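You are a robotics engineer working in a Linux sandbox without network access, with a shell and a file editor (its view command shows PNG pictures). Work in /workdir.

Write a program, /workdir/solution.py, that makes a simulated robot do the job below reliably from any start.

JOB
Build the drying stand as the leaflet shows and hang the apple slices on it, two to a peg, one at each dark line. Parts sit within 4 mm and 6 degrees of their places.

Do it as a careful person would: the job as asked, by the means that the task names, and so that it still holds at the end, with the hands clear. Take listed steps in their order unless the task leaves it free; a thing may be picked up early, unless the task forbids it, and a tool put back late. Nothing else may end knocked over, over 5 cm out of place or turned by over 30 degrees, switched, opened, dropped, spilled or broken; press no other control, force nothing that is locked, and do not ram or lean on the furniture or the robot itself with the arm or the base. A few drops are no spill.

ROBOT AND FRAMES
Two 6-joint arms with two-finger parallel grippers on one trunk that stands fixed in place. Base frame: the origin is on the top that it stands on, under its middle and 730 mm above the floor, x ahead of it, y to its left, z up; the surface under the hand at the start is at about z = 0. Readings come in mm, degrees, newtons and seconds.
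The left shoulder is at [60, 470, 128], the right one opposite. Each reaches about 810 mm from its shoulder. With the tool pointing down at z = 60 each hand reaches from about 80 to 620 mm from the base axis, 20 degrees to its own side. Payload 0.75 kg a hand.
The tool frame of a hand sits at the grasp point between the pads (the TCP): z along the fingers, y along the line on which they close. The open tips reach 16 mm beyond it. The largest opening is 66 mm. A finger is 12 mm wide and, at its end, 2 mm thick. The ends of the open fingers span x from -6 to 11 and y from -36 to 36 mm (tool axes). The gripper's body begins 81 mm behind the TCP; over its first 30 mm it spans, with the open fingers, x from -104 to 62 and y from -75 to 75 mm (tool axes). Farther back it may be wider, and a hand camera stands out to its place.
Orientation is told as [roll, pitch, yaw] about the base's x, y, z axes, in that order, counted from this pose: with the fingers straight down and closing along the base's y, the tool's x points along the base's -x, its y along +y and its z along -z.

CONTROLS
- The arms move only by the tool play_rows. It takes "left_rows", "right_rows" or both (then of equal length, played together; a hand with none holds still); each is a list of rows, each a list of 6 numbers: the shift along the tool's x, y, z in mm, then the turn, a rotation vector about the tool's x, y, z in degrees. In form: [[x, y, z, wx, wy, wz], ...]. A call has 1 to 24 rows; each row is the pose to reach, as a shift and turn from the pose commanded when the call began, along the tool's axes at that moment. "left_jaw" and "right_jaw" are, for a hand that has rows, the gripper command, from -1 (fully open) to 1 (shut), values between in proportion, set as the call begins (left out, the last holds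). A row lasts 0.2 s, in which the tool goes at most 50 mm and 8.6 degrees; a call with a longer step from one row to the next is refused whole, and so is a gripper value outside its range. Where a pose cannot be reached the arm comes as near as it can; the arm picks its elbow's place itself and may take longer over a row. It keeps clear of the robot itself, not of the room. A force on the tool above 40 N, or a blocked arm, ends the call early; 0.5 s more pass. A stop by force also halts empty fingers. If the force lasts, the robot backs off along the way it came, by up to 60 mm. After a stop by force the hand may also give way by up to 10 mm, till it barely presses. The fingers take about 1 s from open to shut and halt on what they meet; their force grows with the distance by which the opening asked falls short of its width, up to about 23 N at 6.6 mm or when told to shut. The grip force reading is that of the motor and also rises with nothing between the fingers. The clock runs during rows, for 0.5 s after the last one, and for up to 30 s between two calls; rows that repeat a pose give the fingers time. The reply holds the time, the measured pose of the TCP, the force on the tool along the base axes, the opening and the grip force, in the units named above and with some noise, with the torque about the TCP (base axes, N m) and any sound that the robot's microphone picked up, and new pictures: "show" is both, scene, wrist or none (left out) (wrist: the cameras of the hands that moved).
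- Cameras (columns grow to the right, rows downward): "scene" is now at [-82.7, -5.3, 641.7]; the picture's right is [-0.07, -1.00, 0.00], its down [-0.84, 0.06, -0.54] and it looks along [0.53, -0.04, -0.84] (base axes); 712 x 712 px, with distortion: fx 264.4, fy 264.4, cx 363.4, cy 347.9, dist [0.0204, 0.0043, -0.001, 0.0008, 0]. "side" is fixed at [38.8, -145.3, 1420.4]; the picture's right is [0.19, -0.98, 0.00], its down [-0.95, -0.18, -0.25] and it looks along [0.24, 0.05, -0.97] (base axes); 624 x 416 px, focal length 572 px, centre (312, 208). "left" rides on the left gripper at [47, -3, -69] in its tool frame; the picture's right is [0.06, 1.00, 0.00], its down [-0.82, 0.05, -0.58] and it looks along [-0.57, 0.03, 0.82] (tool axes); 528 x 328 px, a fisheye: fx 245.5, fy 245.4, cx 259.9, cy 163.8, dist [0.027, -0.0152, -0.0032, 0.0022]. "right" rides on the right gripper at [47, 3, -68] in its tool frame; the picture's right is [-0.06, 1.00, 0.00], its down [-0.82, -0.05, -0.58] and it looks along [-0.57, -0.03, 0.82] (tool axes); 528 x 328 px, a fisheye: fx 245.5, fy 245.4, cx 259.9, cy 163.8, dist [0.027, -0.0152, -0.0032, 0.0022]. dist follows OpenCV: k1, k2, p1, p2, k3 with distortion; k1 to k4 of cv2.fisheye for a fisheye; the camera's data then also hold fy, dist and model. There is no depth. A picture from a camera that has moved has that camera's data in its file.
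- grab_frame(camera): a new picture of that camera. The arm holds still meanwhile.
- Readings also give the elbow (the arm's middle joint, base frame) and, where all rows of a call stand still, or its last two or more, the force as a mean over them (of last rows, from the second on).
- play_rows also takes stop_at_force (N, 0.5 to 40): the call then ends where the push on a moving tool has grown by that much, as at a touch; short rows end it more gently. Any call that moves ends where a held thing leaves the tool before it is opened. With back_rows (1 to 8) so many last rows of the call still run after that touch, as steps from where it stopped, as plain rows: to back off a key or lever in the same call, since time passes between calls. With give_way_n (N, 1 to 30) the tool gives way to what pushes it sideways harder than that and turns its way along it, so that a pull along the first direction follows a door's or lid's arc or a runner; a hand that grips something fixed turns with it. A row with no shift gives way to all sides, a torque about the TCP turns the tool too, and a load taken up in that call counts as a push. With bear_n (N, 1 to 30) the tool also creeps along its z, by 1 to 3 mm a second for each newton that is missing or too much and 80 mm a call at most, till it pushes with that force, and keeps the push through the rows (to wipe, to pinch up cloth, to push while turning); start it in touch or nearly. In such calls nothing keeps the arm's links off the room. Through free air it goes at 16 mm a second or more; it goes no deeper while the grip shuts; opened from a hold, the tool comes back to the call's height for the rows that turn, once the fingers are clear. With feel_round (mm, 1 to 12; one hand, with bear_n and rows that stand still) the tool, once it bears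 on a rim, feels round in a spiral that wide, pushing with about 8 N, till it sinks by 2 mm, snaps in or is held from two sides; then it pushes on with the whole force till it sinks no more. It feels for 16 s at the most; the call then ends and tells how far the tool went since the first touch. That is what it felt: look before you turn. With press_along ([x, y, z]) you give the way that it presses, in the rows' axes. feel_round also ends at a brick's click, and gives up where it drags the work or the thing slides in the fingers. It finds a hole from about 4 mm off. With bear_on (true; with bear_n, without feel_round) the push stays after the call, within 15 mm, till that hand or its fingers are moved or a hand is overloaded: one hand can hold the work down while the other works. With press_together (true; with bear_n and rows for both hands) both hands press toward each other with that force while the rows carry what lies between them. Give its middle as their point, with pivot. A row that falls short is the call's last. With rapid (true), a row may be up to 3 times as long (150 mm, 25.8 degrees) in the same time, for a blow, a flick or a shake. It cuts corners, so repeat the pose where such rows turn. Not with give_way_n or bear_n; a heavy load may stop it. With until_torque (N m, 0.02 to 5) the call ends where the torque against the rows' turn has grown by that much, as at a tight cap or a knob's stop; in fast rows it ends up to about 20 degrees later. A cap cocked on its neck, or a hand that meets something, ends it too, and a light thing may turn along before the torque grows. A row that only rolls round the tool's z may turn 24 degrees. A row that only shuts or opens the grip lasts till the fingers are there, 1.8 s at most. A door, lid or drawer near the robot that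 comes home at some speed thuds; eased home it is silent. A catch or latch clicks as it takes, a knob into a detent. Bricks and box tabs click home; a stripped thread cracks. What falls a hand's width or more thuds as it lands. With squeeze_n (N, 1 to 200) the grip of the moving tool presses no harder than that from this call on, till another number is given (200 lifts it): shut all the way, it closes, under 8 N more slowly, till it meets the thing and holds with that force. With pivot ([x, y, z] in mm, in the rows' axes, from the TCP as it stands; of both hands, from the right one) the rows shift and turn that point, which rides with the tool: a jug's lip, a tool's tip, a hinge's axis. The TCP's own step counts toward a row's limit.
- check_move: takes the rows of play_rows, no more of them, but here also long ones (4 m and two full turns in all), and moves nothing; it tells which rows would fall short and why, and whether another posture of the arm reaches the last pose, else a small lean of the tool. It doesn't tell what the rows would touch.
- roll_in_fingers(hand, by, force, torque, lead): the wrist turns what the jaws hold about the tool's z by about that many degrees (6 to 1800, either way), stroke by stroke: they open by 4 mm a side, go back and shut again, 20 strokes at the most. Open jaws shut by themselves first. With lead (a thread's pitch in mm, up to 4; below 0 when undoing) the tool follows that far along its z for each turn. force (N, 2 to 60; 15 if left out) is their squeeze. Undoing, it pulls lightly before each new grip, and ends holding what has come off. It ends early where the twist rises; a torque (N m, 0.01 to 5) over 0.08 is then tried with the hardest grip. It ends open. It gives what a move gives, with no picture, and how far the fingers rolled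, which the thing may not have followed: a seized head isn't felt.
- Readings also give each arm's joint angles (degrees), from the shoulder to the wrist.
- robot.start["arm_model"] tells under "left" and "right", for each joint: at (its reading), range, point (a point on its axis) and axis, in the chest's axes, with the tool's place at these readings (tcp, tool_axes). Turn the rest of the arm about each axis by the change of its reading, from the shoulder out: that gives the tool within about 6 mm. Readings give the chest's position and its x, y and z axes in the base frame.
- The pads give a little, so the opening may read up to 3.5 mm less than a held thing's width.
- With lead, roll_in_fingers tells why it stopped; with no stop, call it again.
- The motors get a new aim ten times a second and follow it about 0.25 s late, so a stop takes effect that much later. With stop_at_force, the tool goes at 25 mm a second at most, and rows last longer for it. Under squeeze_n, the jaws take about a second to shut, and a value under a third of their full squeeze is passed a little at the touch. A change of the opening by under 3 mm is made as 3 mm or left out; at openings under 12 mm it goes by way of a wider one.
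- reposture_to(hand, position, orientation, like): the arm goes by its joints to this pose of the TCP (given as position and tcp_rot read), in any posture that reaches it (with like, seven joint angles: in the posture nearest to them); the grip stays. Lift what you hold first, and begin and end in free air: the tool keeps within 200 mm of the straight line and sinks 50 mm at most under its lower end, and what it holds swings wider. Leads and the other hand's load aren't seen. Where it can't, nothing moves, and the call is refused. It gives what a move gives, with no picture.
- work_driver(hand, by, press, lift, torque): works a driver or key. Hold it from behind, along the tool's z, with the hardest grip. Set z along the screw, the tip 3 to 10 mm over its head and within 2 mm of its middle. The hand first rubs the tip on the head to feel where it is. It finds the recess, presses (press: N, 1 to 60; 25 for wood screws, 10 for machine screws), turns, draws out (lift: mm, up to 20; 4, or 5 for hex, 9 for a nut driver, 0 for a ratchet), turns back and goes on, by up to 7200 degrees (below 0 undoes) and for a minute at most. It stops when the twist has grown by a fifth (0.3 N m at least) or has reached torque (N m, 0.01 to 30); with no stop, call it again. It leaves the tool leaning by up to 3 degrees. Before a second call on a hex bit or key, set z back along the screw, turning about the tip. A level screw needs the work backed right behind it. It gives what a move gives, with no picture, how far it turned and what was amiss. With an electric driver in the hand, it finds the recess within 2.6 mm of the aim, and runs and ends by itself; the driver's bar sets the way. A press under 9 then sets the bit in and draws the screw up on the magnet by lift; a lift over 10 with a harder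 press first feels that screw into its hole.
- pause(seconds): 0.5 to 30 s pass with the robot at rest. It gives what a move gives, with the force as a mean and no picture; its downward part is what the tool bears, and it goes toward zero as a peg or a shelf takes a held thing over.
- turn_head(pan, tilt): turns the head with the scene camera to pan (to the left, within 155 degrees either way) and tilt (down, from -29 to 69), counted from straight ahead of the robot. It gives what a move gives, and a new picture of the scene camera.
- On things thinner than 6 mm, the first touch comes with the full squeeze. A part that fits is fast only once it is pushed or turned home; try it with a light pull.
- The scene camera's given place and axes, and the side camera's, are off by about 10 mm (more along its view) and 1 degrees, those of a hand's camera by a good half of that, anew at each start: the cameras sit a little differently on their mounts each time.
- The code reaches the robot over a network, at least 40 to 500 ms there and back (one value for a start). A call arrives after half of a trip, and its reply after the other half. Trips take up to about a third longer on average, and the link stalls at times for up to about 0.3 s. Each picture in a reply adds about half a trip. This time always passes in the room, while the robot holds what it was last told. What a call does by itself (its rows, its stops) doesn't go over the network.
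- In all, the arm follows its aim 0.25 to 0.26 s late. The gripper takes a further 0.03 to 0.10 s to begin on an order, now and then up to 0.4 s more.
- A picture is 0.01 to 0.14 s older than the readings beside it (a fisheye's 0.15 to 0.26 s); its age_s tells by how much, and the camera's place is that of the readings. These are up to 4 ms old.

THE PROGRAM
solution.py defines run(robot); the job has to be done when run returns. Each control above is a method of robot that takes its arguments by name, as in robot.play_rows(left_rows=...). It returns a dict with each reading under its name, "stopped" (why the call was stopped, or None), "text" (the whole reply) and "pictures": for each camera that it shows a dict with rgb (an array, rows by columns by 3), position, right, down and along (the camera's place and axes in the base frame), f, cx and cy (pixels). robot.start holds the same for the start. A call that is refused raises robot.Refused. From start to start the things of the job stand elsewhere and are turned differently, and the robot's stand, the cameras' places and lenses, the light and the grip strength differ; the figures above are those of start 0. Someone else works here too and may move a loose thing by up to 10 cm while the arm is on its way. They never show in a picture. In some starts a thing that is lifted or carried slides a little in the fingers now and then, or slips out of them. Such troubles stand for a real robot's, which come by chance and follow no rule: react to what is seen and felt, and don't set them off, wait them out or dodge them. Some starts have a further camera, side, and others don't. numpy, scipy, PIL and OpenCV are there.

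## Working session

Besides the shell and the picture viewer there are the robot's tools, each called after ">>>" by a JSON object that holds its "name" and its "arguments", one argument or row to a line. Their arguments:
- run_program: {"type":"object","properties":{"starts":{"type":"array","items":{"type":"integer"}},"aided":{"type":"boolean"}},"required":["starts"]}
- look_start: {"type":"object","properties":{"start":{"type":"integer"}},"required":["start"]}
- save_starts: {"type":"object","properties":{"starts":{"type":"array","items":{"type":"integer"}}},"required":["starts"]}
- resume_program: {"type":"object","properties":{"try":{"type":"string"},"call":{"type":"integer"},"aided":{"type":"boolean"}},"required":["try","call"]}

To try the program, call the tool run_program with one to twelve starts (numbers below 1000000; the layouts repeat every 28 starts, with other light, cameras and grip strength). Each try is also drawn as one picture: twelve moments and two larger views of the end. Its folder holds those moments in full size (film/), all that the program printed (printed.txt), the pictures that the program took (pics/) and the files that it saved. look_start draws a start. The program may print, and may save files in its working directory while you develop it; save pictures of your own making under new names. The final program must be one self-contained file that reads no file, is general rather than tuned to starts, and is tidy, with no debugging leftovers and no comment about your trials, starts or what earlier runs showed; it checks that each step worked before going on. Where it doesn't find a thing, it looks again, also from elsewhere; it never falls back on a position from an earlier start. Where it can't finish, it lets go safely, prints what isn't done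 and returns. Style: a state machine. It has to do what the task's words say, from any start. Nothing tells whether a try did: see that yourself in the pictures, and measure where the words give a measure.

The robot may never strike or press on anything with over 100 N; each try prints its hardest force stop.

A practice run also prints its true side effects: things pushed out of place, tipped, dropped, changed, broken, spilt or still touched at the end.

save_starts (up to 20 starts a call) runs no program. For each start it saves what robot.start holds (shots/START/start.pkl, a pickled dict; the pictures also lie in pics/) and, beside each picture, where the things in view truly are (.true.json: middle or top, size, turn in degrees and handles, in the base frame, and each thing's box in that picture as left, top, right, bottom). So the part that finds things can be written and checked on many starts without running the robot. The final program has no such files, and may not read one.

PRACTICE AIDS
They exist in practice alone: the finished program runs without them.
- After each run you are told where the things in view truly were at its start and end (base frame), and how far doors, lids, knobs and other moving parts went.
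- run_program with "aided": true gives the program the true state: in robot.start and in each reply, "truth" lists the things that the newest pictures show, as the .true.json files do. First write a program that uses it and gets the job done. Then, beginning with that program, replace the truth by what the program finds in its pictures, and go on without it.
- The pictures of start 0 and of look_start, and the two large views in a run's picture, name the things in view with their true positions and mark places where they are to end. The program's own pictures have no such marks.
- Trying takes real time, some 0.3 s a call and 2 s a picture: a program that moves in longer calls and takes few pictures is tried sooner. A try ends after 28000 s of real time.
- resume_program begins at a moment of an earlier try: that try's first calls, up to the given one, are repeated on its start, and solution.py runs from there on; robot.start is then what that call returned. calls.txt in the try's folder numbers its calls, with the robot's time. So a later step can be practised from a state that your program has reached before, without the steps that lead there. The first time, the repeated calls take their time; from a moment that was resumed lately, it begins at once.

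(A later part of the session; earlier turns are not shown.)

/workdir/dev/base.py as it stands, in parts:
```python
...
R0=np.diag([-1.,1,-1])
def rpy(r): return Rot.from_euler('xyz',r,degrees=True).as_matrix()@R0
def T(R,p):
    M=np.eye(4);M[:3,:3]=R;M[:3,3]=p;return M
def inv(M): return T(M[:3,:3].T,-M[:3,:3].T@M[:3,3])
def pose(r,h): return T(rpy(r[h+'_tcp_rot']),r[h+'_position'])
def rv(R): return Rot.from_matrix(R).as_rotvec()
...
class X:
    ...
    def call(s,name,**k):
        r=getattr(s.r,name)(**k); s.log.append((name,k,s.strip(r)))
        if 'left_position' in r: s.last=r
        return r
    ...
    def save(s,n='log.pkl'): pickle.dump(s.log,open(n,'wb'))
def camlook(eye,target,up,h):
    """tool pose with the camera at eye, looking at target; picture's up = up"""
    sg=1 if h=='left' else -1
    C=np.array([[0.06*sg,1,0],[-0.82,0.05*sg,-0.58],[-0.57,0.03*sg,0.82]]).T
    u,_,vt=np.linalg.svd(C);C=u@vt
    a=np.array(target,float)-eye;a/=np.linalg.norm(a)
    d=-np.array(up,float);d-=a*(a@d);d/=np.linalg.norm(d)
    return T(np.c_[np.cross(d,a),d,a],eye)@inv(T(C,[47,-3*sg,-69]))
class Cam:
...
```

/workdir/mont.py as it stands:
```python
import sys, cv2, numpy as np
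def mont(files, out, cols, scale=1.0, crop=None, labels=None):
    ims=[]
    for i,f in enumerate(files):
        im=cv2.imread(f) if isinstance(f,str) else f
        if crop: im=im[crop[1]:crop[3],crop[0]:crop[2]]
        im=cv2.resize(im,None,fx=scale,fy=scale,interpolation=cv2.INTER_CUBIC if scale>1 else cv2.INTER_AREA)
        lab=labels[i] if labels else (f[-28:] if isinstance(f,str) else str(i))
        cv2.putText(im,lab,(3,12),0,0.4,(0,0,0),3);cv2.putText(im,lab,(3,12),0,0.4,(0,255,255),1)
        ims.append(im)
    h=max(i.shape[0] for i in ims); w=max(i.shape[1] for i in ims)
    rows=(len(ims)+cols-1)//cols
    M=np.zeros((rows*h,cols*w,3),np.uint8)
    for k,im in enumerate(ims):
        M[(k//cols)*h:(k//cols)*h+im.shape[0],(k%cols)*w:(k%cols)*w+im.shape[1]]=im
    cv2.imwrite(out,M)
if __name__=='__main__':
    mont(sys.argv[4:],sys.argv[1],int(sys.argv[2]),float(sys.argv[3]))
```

View /workdir/v/a.png

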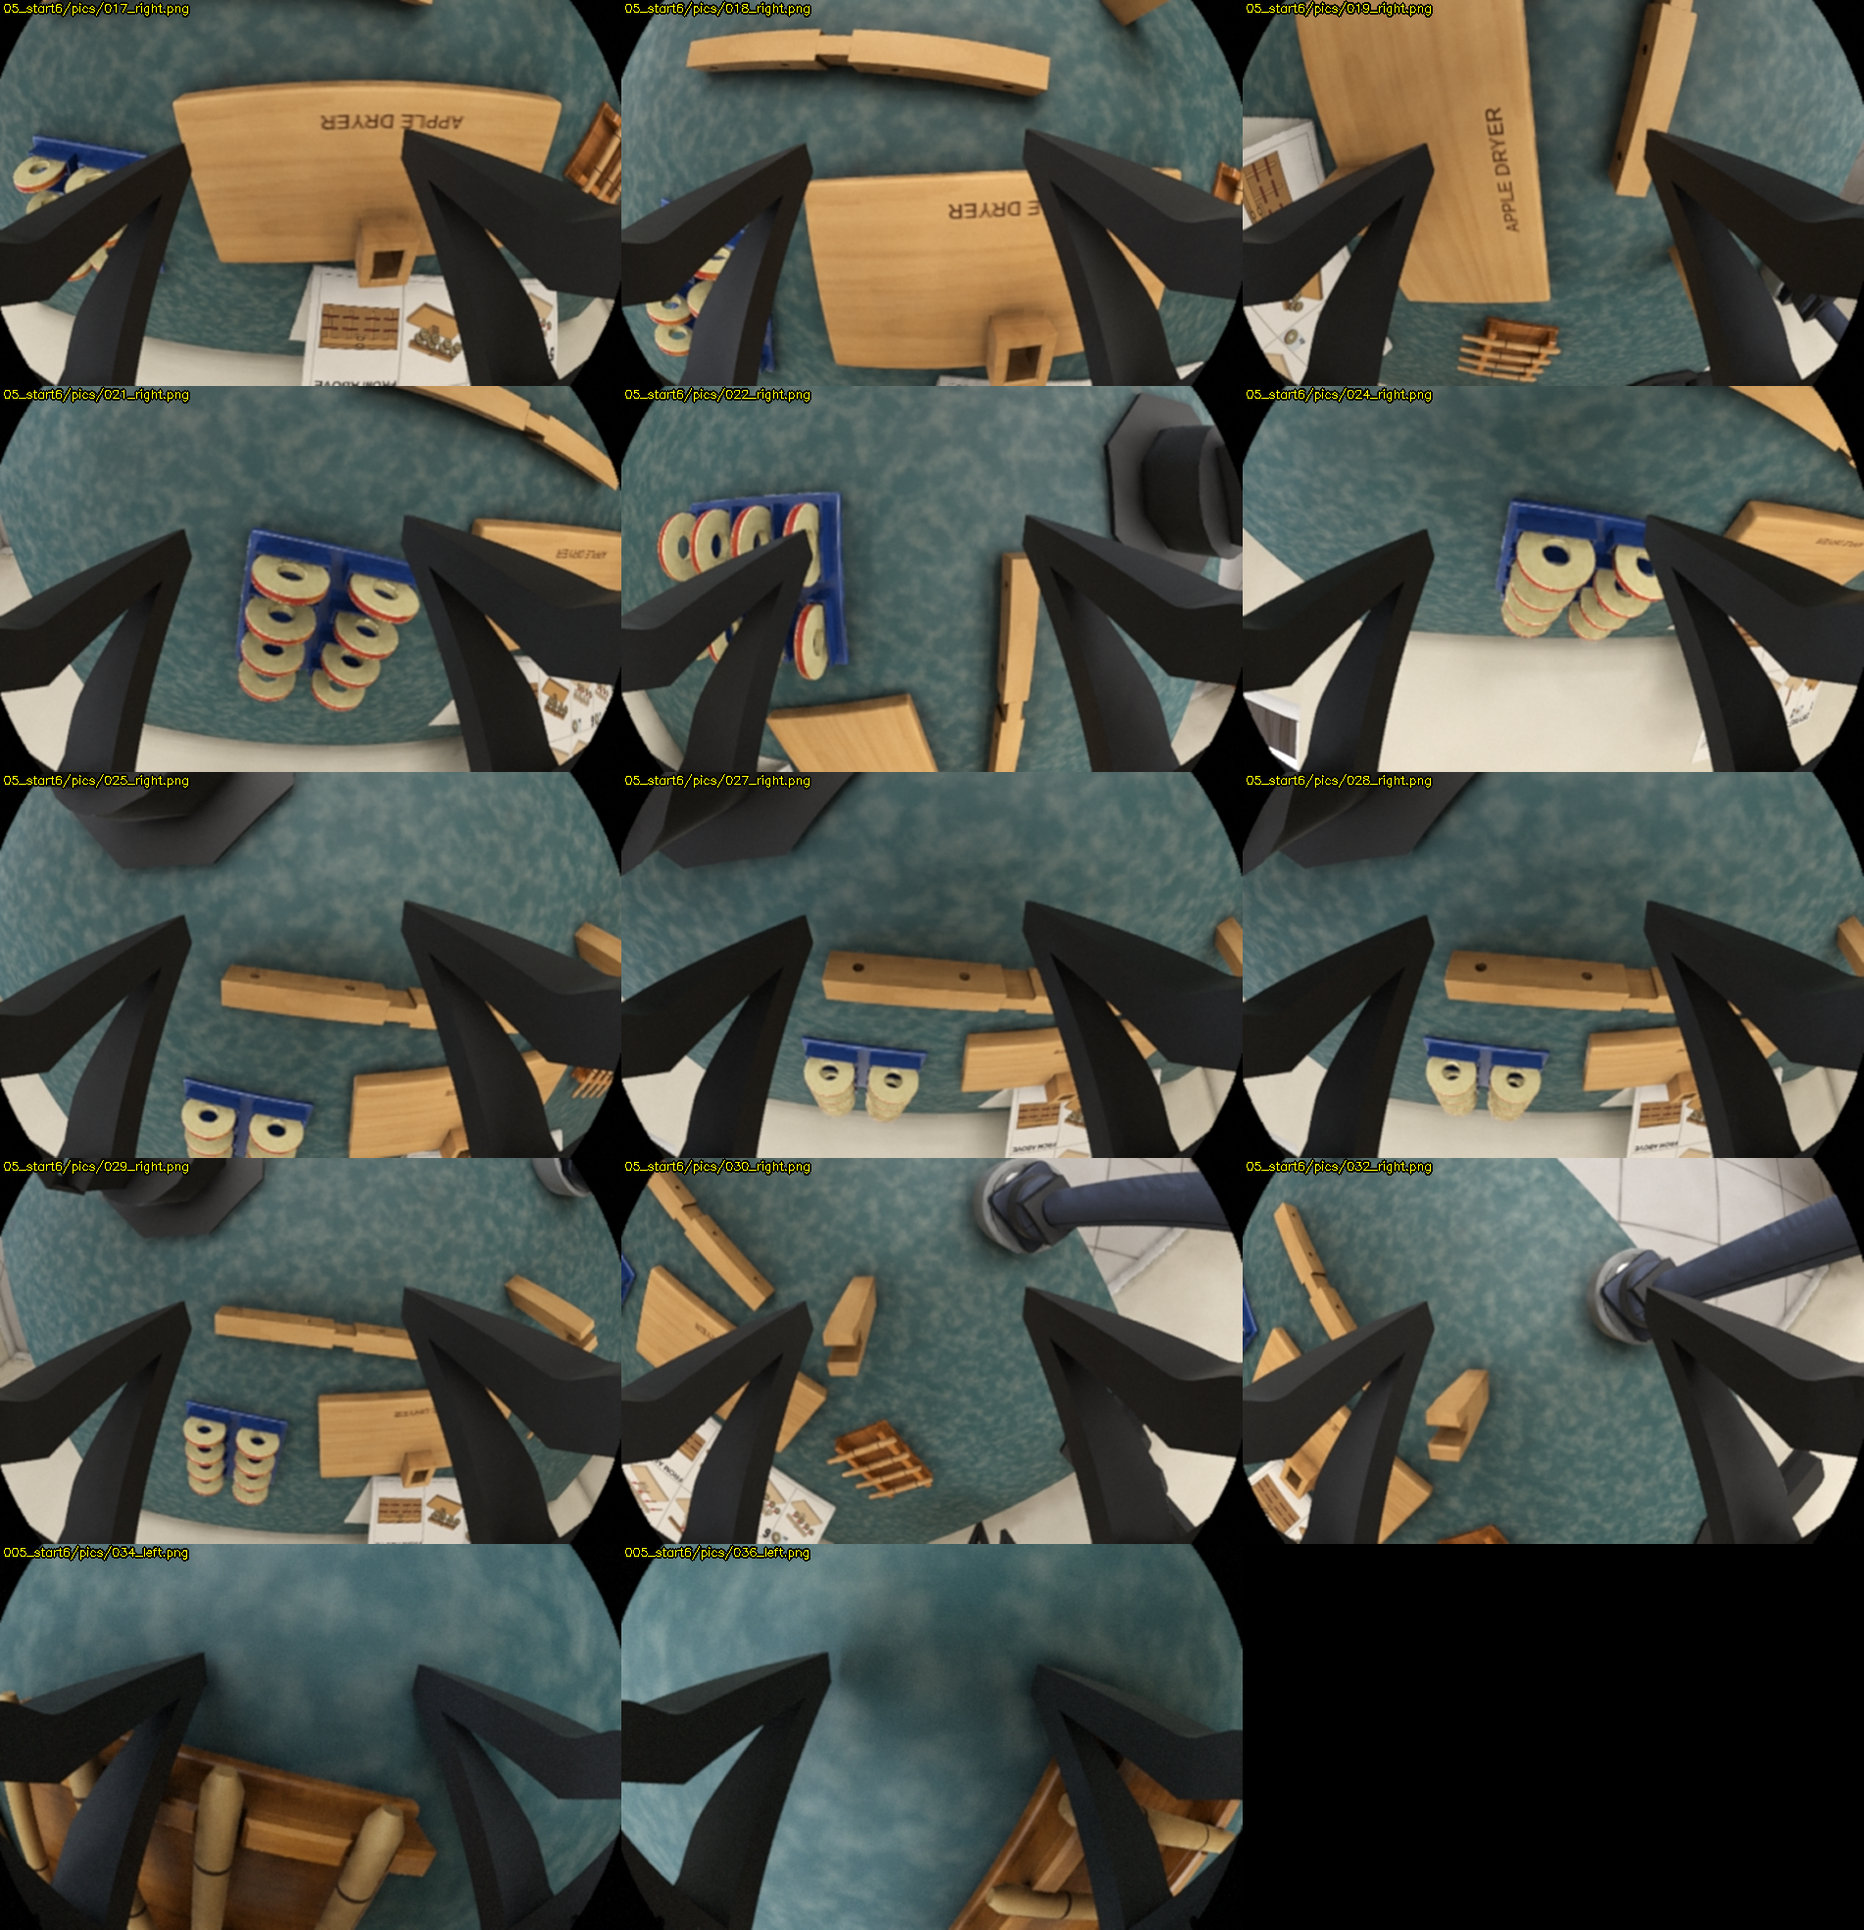

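```bash
cd /workdir; cat >> dev/base.py <<'E'
def Rz(a): c,s=np.cos(a),np.sin(a); return np.array([[c,-s,0],[s,c,0],[0,0,1.]])
def Ry(a): c,s=np.cos(a),np.sin(a); return np.array([[c,0,s],[0,1.,0],[-s,0,c]])
def Rx(a): c,s=np.cos(a),np.sin(a); return np.array([[1.,0,0],[0,c,-s],[0,s,c]])
LO=np.radians([-175,-104,2,-175,-105,-175]);HI=np.radians([175,70,178,175,126,175])
TOOL=np.array([[0,0,1.],[0,1,0],[-1,0,0]])
def joints(r,h): return np.radians(np.delete(r[h+'_joint angles'],2))
def fk(h,q,G=(300,59.55,300,199.8,128.)):
    sg=1 if h=='right' else -1
    p=np.array([60,-470.*sg,G[4]]);R=Rz(sg*q[0])@Ry(q[1])
    p=p+R@[G[1],0,G[0]];R=R@Ry(q[2]-np.pi/2)
    p=p+R@[G[2],0,0];R=R@Rx(sg*q[3])@Ry(q[4])@Rx(sg*q[5])
    return T(R@TOOL,p+R[:,0]*G[3])
def ik(h,M,near=None,G=(300,59.55,300,199.8,128.)):
    sg=1 if h=='right' else -1
    w=M[:3,3]-M[:3,2]*G[3]-[60,-470.*sg,G[4]]
    a=np.hypot(G[0],G[1]);off=np.arctan2(G[1],G[0]);d=np.linalg.norm(w)
    c=(d*d-a*a-G[2]**2)/(2*a*G[2])
    if abs(c)>1: return None
    e=np.arccos(c);az=np.arctan2(w[1],w[0])
    q1=np.arctan2(np.hypot(w[0],w[1]),w[2])-np.arctan2(G[2]*np.sin(e),a+G[2]*c)-off
    q2=e+off
    W=(Rz(az)@Ry(q1+q2-np.pi/2)).T@M[:3,:3]@TOOL.T
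    b=np.arccos(np.clip(W[0,0],-1,1));r=np.arctan2(W[1,0],-W[2,0]);t=np.arctan2(W[0,1],W[0,2])
    wrap=lambda x:(x+np.pi)%(2*np.pi)-np.pi
    S=[np.array([sg*az,q1,q2,sg*r,b,sg*t]),np.array([sg*az,q1,q2,sg*wrap(r+np.pi),-b,sg*wrap(t+np.pi)])]
    if near is None: return S[0]
    return min(S,key=lambda q:abs(q[3]-near[3]))
E
python3 - <<'E'
import sys;sys.path.insert(0,'/workdir/dev')
from base import *
from scipy.optimize import least_squares
np.set_printoptions(precision=2,suppress=True,linewidth=200)
L=pickle.load(open('/workdir/runs/005_start6/log.pkl','rb'))
D=[(h,joints(r,h),pose(r,h)) for n,k,r in L for h in('left','right') if h+'_rows' in k]
def res(G):
    return np.concatenate([np.r_[(fk(h,q,G)-M)[:3,3],rv(fk(h,q,G)[:3,:3]@M[:3,:3].T)*200] for h,q,M in D])
o=least_squares(res,(300,59.55,300,199.8,128.));print(o.x,np.abs(o.fun).reshape(-1,6).max(0),o.fun.reshape(-1,6).std(0))
for h,q,M in D[:30:4]: print(np.degrees(ik(h,M,q)-q))
for n,k,r in L[1:8]:
    for h,p in r['pictures'].items(): print(h,(inv(pose(r,h))@Cam(p).M)[:3].ravel().round(4).tolist(),p['age_s'])
for i in range(5):
    r=pickle.load(open(f'/workdir/shots/{i}/start.pkl','rb'))
    for h in('left','right'): C=inv(pose(r,h))@Cam(r['pictures'][h]).M; print(h,C[:3,3],np.degrees(rv(C[:3,:3])),r['pictures'][h]['cx'],r['pictures'][h]['cy'],r['pictures'][h]['dist'])
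E
python3 -c "
from mont import *
mont([f'shots/{i}/pics/000_{h}.png' for i in range(8) for h in('left','right')],'v/a.png',4,0.9)"
```

```text
[300.    59.64 300.04 200.   128.29] [0.35 0.43 0.94 0.39 0.45 0.48] [0.19 0.19 0.33 0.18 0.17 0.17]
[ 0.03  0.1  -0.08 -0.07 -0.01  0.07]
[ 0.07 -0.01  0.03 -0.17 -0.09  0.21]
[ 0.02  0.08 -0.09 -0.1   0.05  0.1 ]
[ 0.02  0.04  0.   -0.05 -0.1   0.08]
[-0.03 -0.03  0.03 -0.   -0.01  0.04]
[-0.03 -0.06 -0.02 -0.07 -0.06 -0.02]
[ 0.02  0.02 -0.05 -0.01  0.04  0.04]
left [0.0594, -0.8158, -0.5753, 47.3844, 0.9982, 0.0488, 0.0338, -2.507, 0.0006, -0.5763, 0.8172, -68.6006] 0.212
left [0.0597, -0.8165, -0.5742, 47.4109, 0.9982, 0.0488, 0.0344, -2.4419, -0.0001, -0.5752, 0.818, -68.6643] 0.217
left [0.0591, -0.8158, -0.5753, 47.3637, 0.9983, 0.0494, 0.0324, -2.4025, 0.002, -0.5762, 0.8173, -68.573] 0.192
left [0.059, -0.8164, -0.5744, 47.4493, 0.9983, 0.0493, 0.0325, -2.4246, 0.0018, -0.5753, 0.8179, -68.5172] 0.194
left [ 46.86  -3.19 -68.33] [-28.   -26.38  83.69] 259.9 163.8 [ 0.03 -0.02 -0.    0.  ]
right [ 47.05   2.91 -68.53] [-26.82 -28.48  90.24] 259.9 163.8 [ 0.03 -0.02 -0.    0.  ]
left [ 47.27  -2.31 -68.3 ] [-28.07 -26.54  83.77] 259.9 163.8 [ 0.03 -0.02 -0.    0.  ]
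right [ 47.28   2.72 -68.61] [-26.88 -28.51  90.29] 259.9 163.8 [ 0.03 -0.02 -0.    0.  ]
left [ 46.95  -2.48 -68.5 ] [-28.04 -26.45  83.6 ] 259.9 163.8 [ 0.03 -0.02 -0.    0.  ]
right [ 46.9    2.62 -68.67] [-26.77 -28.47  90.17] 259.9 163.8 [ 0.03 -0.02 -0.    0.  ]
left [ 46.44  -3.28 -68.51] [-28.17 -26.39  83.58] 259.9 163.8 [ 0.03 -0.02 -0.    0.  ]
right [ 47.5    2.8  -68.63] [-26.91 -28.43  90.17] 259.9 163.8 [ 0.03 -0.02 -0.    0.  ]
left [ 46.82  -3.59 -68.4 ] [-28.1  -26.51  83.62] 259.9 163.8 [ 0.03 -0.02 -0.    0.  ]
right [ 47.29   2.83 -68.57] [-26.93 -28.55  90.2 ] 259.9 163.8 [ 0.03 -0.02 -0.    0.  ]
```

View /workdir/v/a.png

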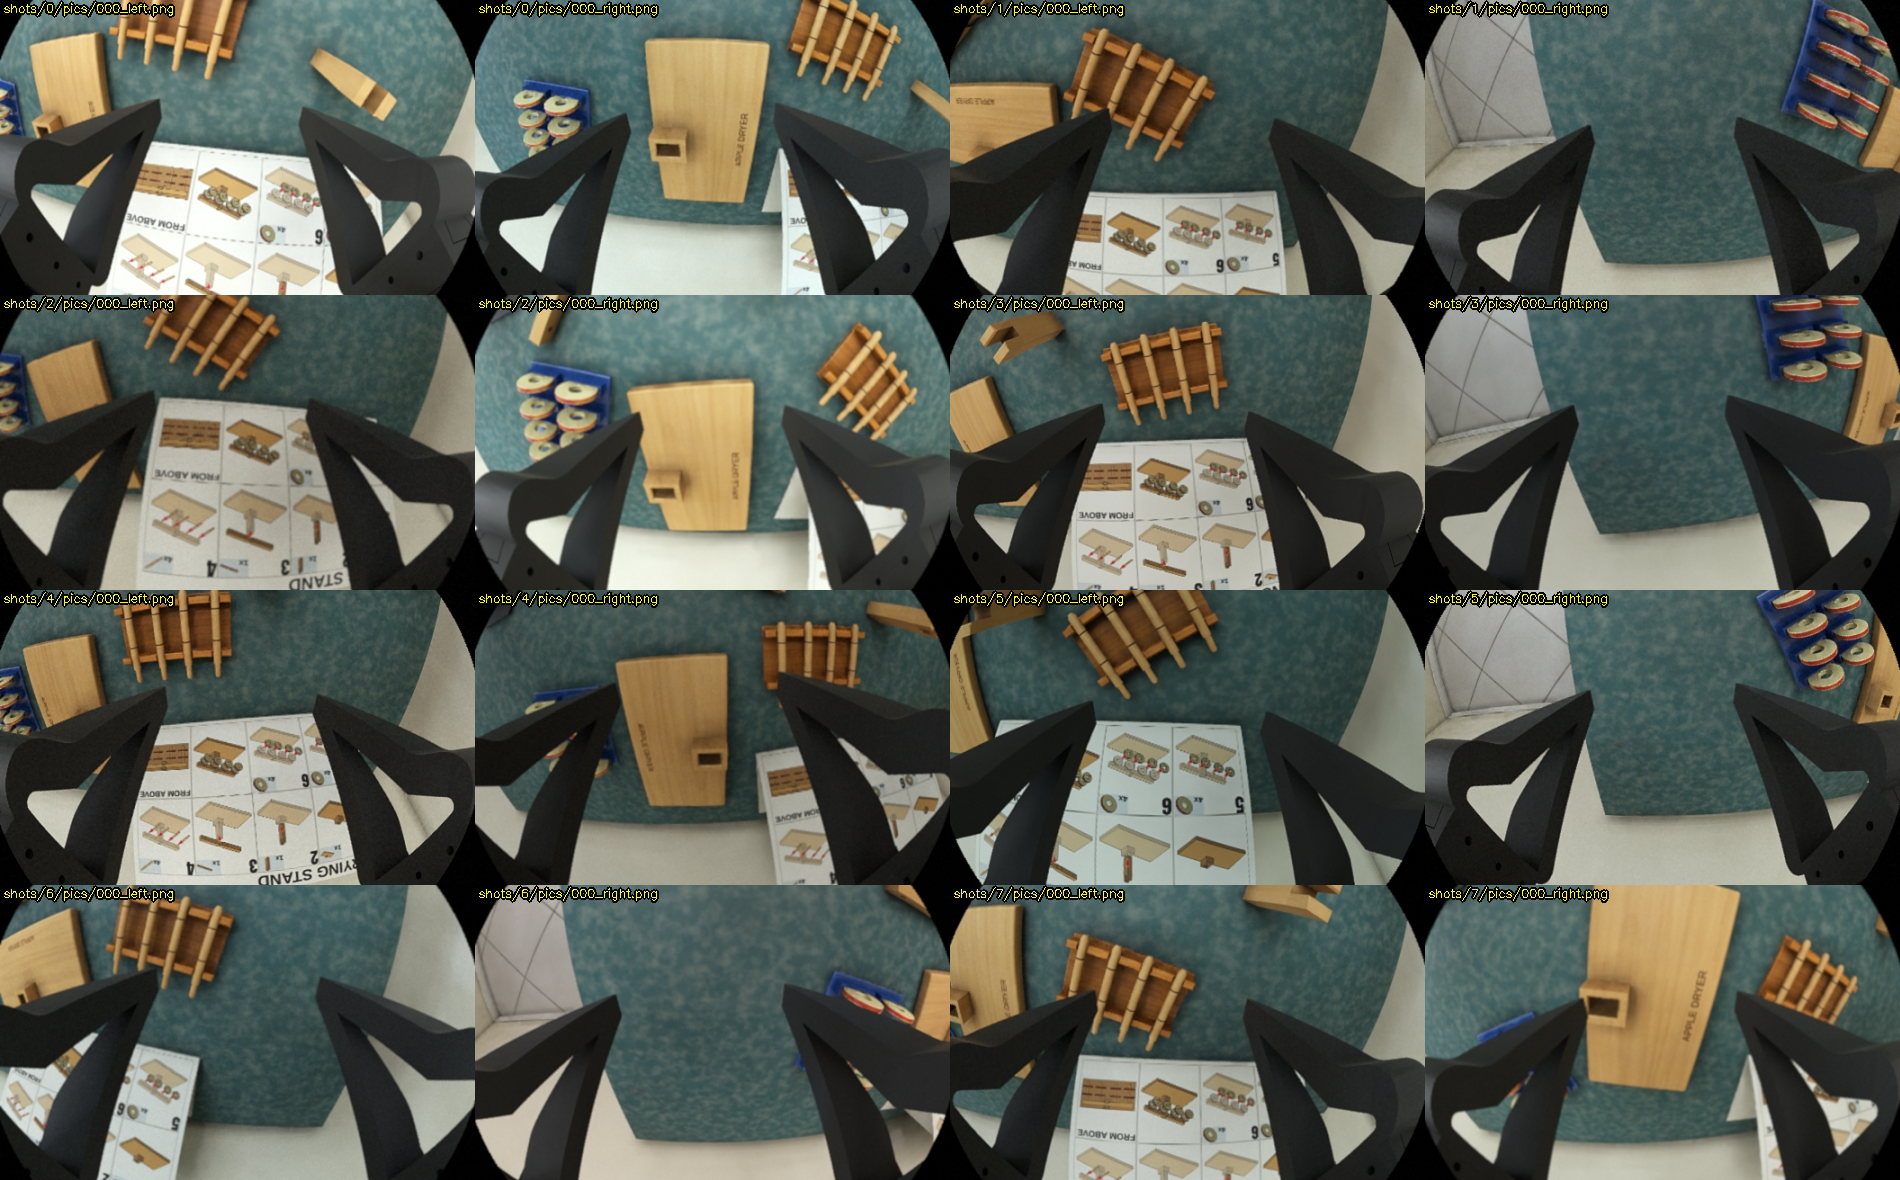

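```bash
cd /workdir; cat >> dev/base.py <<'E'
def feasible(h,M,near=None,m=3):
    q=ik(h,M,near)
    return q is not None and np.all(q>LO+np.radians(m)) and np.all(q<HI-np.radians(m)) and q[2]>np.radians(24)
class X2(X):
    def rep(s,h,M):
        e=Rot.from_matrix(M[:3,:3]@R0).as_euler('xyz',degrees=True)
        q=np.degrees(ik(h,M))
        r=s.call('reposture_to',hand=h,position=[float(v) for v in M[:3,3]],orientation=[float(v) for v in e],like=[float(v) for v in np.insert(q,2,0)])
        s.cmd[h]=M; s.log[-1][1]['cmd']=M; return r
    def go(s,h,M,**k):
        if not feasible(h,M): print('infeasible',h,M[:3,3].round(),None if ik(h,M) is None else np.degrees(ik(h,M)).round()); return s.last
        r=X.go(s,h,M,**k); s.log[-1][1]['cmd']=M
        bad=[kk for kk in r if 'out of reach' in kk]
        if bad or r['stopped']:
            print(bad and r[bad[0]]); s.cmd[h]=pose(r,h)
        return r
    def via(s,h,M,z,**k):
        A=s.cmd[h].copy();A[2,3]=max(A[2,3],z);B=M.copy();B[2,3]=max(B[2,3],z)
        if not feasible(h,M): print('infeasible',h,M[:3,3].round(),None if ik(h,M) is None else np.degrees(ik(h,M)).round()); return s.last
        s.go(h,A);s.go(h,B);return s.go(h,M,**k)
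def around(c,az,el,dist,h,lift=12):
    """camera at azimuth az / elevation el from c, c is shown `lift` degrees above the picture's middle"""
    a,e=np.radians([az,el]);c=np.array(c,float)
    eye=c+dist*np.array([np.cos(a)*np.cos(e),np.sin(a)*np.cos(e),np.sin(e)])
    e2=e-np.radians(lift); d=-np.array([np.cos(a)*np.cos(e2),np.sin(a)*np.cos(e2),np.sin(e2)])
    up=-np.array([-np.cos(a)*np.sin(e2),-np.sin(a)*np.sin(e2),np.cos(e2)])
    return camlook(eye,eye+d,up,h)
E
cat > solution.py <<'E'
import sys,os
sys.path.insert(0,'/workdir/dev')
from base import *
def run(robot):
    x=X2(robot)
    x.rep('left',T(rpy([0,0,0]),[330,420,260]))
    x.rep('right',T(rpy([0,0,0]),[330,-420,260]))
    x.call('grab_frame',camera='scene')
    def v(h,c,az,el,d,z=200,lift=12):
        M=around(c,az,el,d,h,lift)
        r=x.via(h,M,z,hold=2,show='wrist'); print(h,M[:3,3].round(),r[h+'_position'],r[h+'_tcp_rot'])
    h='right'
    bar=np.array([159,-98,15]);u=Rz(np.radians(71))[:,0]
    v(h,bar-u*80,161,35,130,120); v(h,bar-u*80,161,60,140,60);v(h,bar,181,45,130,60);v(h,bar,250,45,140,100);v(h,bar,250,80,150,60);v(h,bar-u*60,-40,60,140,100);v(h,bar-u*60,-30,40,130,60)
    sock=np.array([467,-132,58])+Rz(np.radians(-2))[:,1]*55
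    v(h,sock,270,60,130,160);v(h,sock,270,85,140,100);v(h,sock,200,50,130,100);v(h,sock,235,40,200,100);v(h,sock-[0,50,40],235,70,280,100);v(h,sock-[0,50,40],180,60,280,100);v(h,sock-[0,50,40],270,60,280,100)
    ap=np.array([422,-340,45])
    v(h,ap-[60,0,0],176,30,140,160);v(h,ap-[60,0,0],200,45,150,100);v(h,ap,176,75,190,100);v(h,ap,266,70,170,130);v(h,ap,266,45,190,100)
    x.via(h,T(rpy([0,-20,0]),[400,-450,280]),200)
    for j in (0,0.6,1,-1): x.go(h,x.cmd[h],hold=6,show='wrist',right_jaw=j)
    h='left'
    pg=np.array([315,101,27])
    v(h,pg,184,80,150,250);v(h,pg,150,55,160,100);v(h,pg+[0,50,0],94,80,140,100);v(h,pg+[0,50,0],94,45,140,90);v(h,pg+[30,50,0],40,60,140,90)
    m=np.array([226,223,130])
    v(h,m,161,50,130,230);v(h,m,120,50,130,200);v(h,m,71,60,130,200);v(h,m,161,25,140,200,0);v(h,m-[0,0,90],161,25,160,200,0)
    x.via(h,T(rpy([0,-20,0]),[400,450,280]),250)
    for j in (0,0.6,1,-1): x.go(h,x.cmd[h],hold=6,show='wrist',left_jaw=j)
    x.save()
E
```

```text
(no output)
```

>>> {"name": "run_program", "arguments": {
  "starts": [4]
}}

```text
start 4: the program ran to its end; ended at 162 s after 101 calls; force stops 0; side effects: none; picture: runs/006_start4/film.png
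truly, at the start (base frame, mm): drying stand foot middle [467.0, -132.0, 29.0], turned -2.0 degrees; forked mast middle [226.0, 223.0, 73.0], turned -19.0 degrees; cross bar middle [159.0, -98.0, 15.0], turned 71.0 degrees; drying peg middle [321.0, 165.0, 27.0], turned -86.0 degrees; cored apple slice middle [358.0, -296.0, 38.0], turned -94.0 degrees; cored apple slice middle [353.0, -376.0, 38.0], turned -94.0 degrees; drying peg middle [323.0, 122.0, 27.0], turned -86.0 degrees; cored apple slice middle [402.0, -299.0, 38.0], turned -94.0 degrees; cored apple slice middle [397.0, -379.0, 38.0], turned -94.0 degrees; drying peg middle [326.0, 81.0, 27.0], turned -86.0 degrees; cored apple slice middle [446.0, -302.0, 38.0], turned -94.0 degrees; cored apple slice middle [441.0, -382.0, 38.0], turned -94.0 degrees; drying peg middle [329.0, 39.0, 27.0], turned -86.0 degrees; cored apple slice middle [490.0, -305.0, 38.0], turned -94.0 degrees; cored apple slice middle [485.0, -385.0, 38.0], turned -94.0 degrees; peg rest middle [315.0, 101.0, 14.0], turned -86.0 degrees
truly, at the end (base frame, mm): drying stand foot middle [467.0, -132.0, 29.0], turned -2.0 degrees; forked mast middle [226.0, 223.0, 73.0], turned -19.0 degrees; cross bar middle [159.0, -98.0, 15.0], turned 71.0 degrees; drying peg middle [321.0, 165.0, 27.0], turned -86.0 degrees; cored apple slice middle [358.0, -296.0, 38.0], turned -94.0 degrees; cored apple slice middle [353.0, -376.0, 38.0], turned -94.0 degrees; drying peg middle [323.0, 122.0, 27.0], turned -86.0 degrees; cored apple slice middle [402.0, -299.0, 38.0], turned -94.0 degrees; cored apple slice middle [397.0, -379.0, 38.0], turned -94.0 degrees; drying peg middle [326.0, 81.0, 27.0], turned -86.0 degrees; cored apple slice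 middle [446.0, -302.0, 38.0], turned -94.0 degrees; cored apple slice middle [441.0, -382.0, 38.0], turned -94.0 degrees; drying peg middle [329.0, 39.0, 27.0], turned -86.0 degrees; cored apple slice middle [490.0, -305.0, 38.0], turned -94.0 degrees; cored apple slice middle [485.0, -385.0, 38.0], turned -94.0 degrees; slice rack middle [422.0, -341.0, 12.0], turned -94.0 degrees
right [ 104. -164.   56.] [105.7, -165.3, 55.2] [-3.1, -31.6, -14.7]
right [ 119. -169.   73.] [118.0, -170.8, 67.6] [-1.6, -7.4, -15.7]
right [137. -99.  61.] [137.2, -104.0, 55.3] [-2.4, -21.7, 4.6]
right [ 149. -126.   68.] [147.9, -126.7, 64.8] [-1.6, -21.3, 74.1]
right [161. -94.  85.] [158.5, -98.1, 78.6] [0.5, 14.1, 73.4]
right [ 151. -164.   73.] [150.5, -165.0, 71.5] [-0.2, -6.8, 143.5]
right [ 162. -168.   58.] [161.1, -169.1, 56.6] [-1.4, -26.9, 153.7]
right [469. -87. 108.] [467.0, -87.7, 89.1] [1.1, -5.7, 93.1]
infeasible right [469. -66. 117.] None
right [469. -66. 117.] [467.0, -87.7, 89.1] [1.1, -5.7, 93.1]
right [452. -84. 105.] [451.1, -86.6, 85.1] [-2.1, -14.8, 24.0]
right [ 423. -143.  146.] [421.4, -142.6, 131.4] [-1.4, -24.9, 58.4]
right [ 439. -170.  210.] [436.5, -169.6, 201.2] [0.7, 4.2, 58.6]
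right [ 384. -127.  198.] [385.5, -127.3, 182.7] [-2.0, -5.2, 3.8]
right [ 469. -212.  198.] [466.3, -211.9, 188.6] [0.5, -6.0, 93.0]
right [ 320. -337.   88.] [319.1, -338.4, 86.2] [-2.9, -36.5, 0.2]
right [ 328. -353.  105.] [322.5, -354.4, 98.6] [-1.3, -21.0, 23.5]
right [ 410. -340.  154.] [406.2, -339.3, 146.9] [0.1, 9.1, 0.0]
right [ 421. -355.  133.] [419.5, -353.2, 123.4] [1.6, 3.7, 89.4]
right [ 418. -405.  133.] [417.5, -404.2, 124.4] [-0.2, -21.3, 89.1]
left [319. 102.  97.] [319.5, 104.9, 92.1] [0.2, 13.3, 1.4]
left [288. 117. 100.] [288.4, 119.9, 88.5] [1.6, -10.4, -32.9]
left [316. 145.  87.] [313.0, 143.9, 83.4] [-1.0, 13.3, -89.5]
left [313. 180.  80.] [311.0, 180.3, 76.8] [1.1, -21.5, -89.6]
left [357. 160.  85.] [355.8, 164.6, 80.1] [-0.7, -7.2, -142.6]
left [209. 229. 177.] [208.3, 230.6, 176.4] [1.3, -16.4, -22.6]
left [217. 239. 177.] [215.0, 239.5, 175.4] [1.1, -16.4, -63.5]
left [230. 232. 180.] [227.8, 232.4, 176.9] [0.0, -6.6, -112.3]
left [177. 240. 153.] [177.7, 241.6, 151.7] [2.4, -29.4, -22.9]
left [160. 246.  71.] [160.8, 247.8, 69.2] [2.4, -29.6, -22.9]
```

```bash
cd /workdir; python3 - <<'E'
from mont import *
import glob
R=sorted(glob.glob('runs/006_start4/pics/*right.png'))[1:];L=sorted(glob.glob('runs/006_start4/pics/*left.png'))[1:]
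print(len(R),len(L))
mont([R[i] for i in(0,2,4,6,7,8)],'v/a.png',2,2.6,crop=(90,0,440,220))
mont([L[i] for i in(0,2,3,5,7,8)]+[R[13],R[16]],'v/b.png',2,2.2,crop=(70,0,460,220))
E
```

```text
22 14
```

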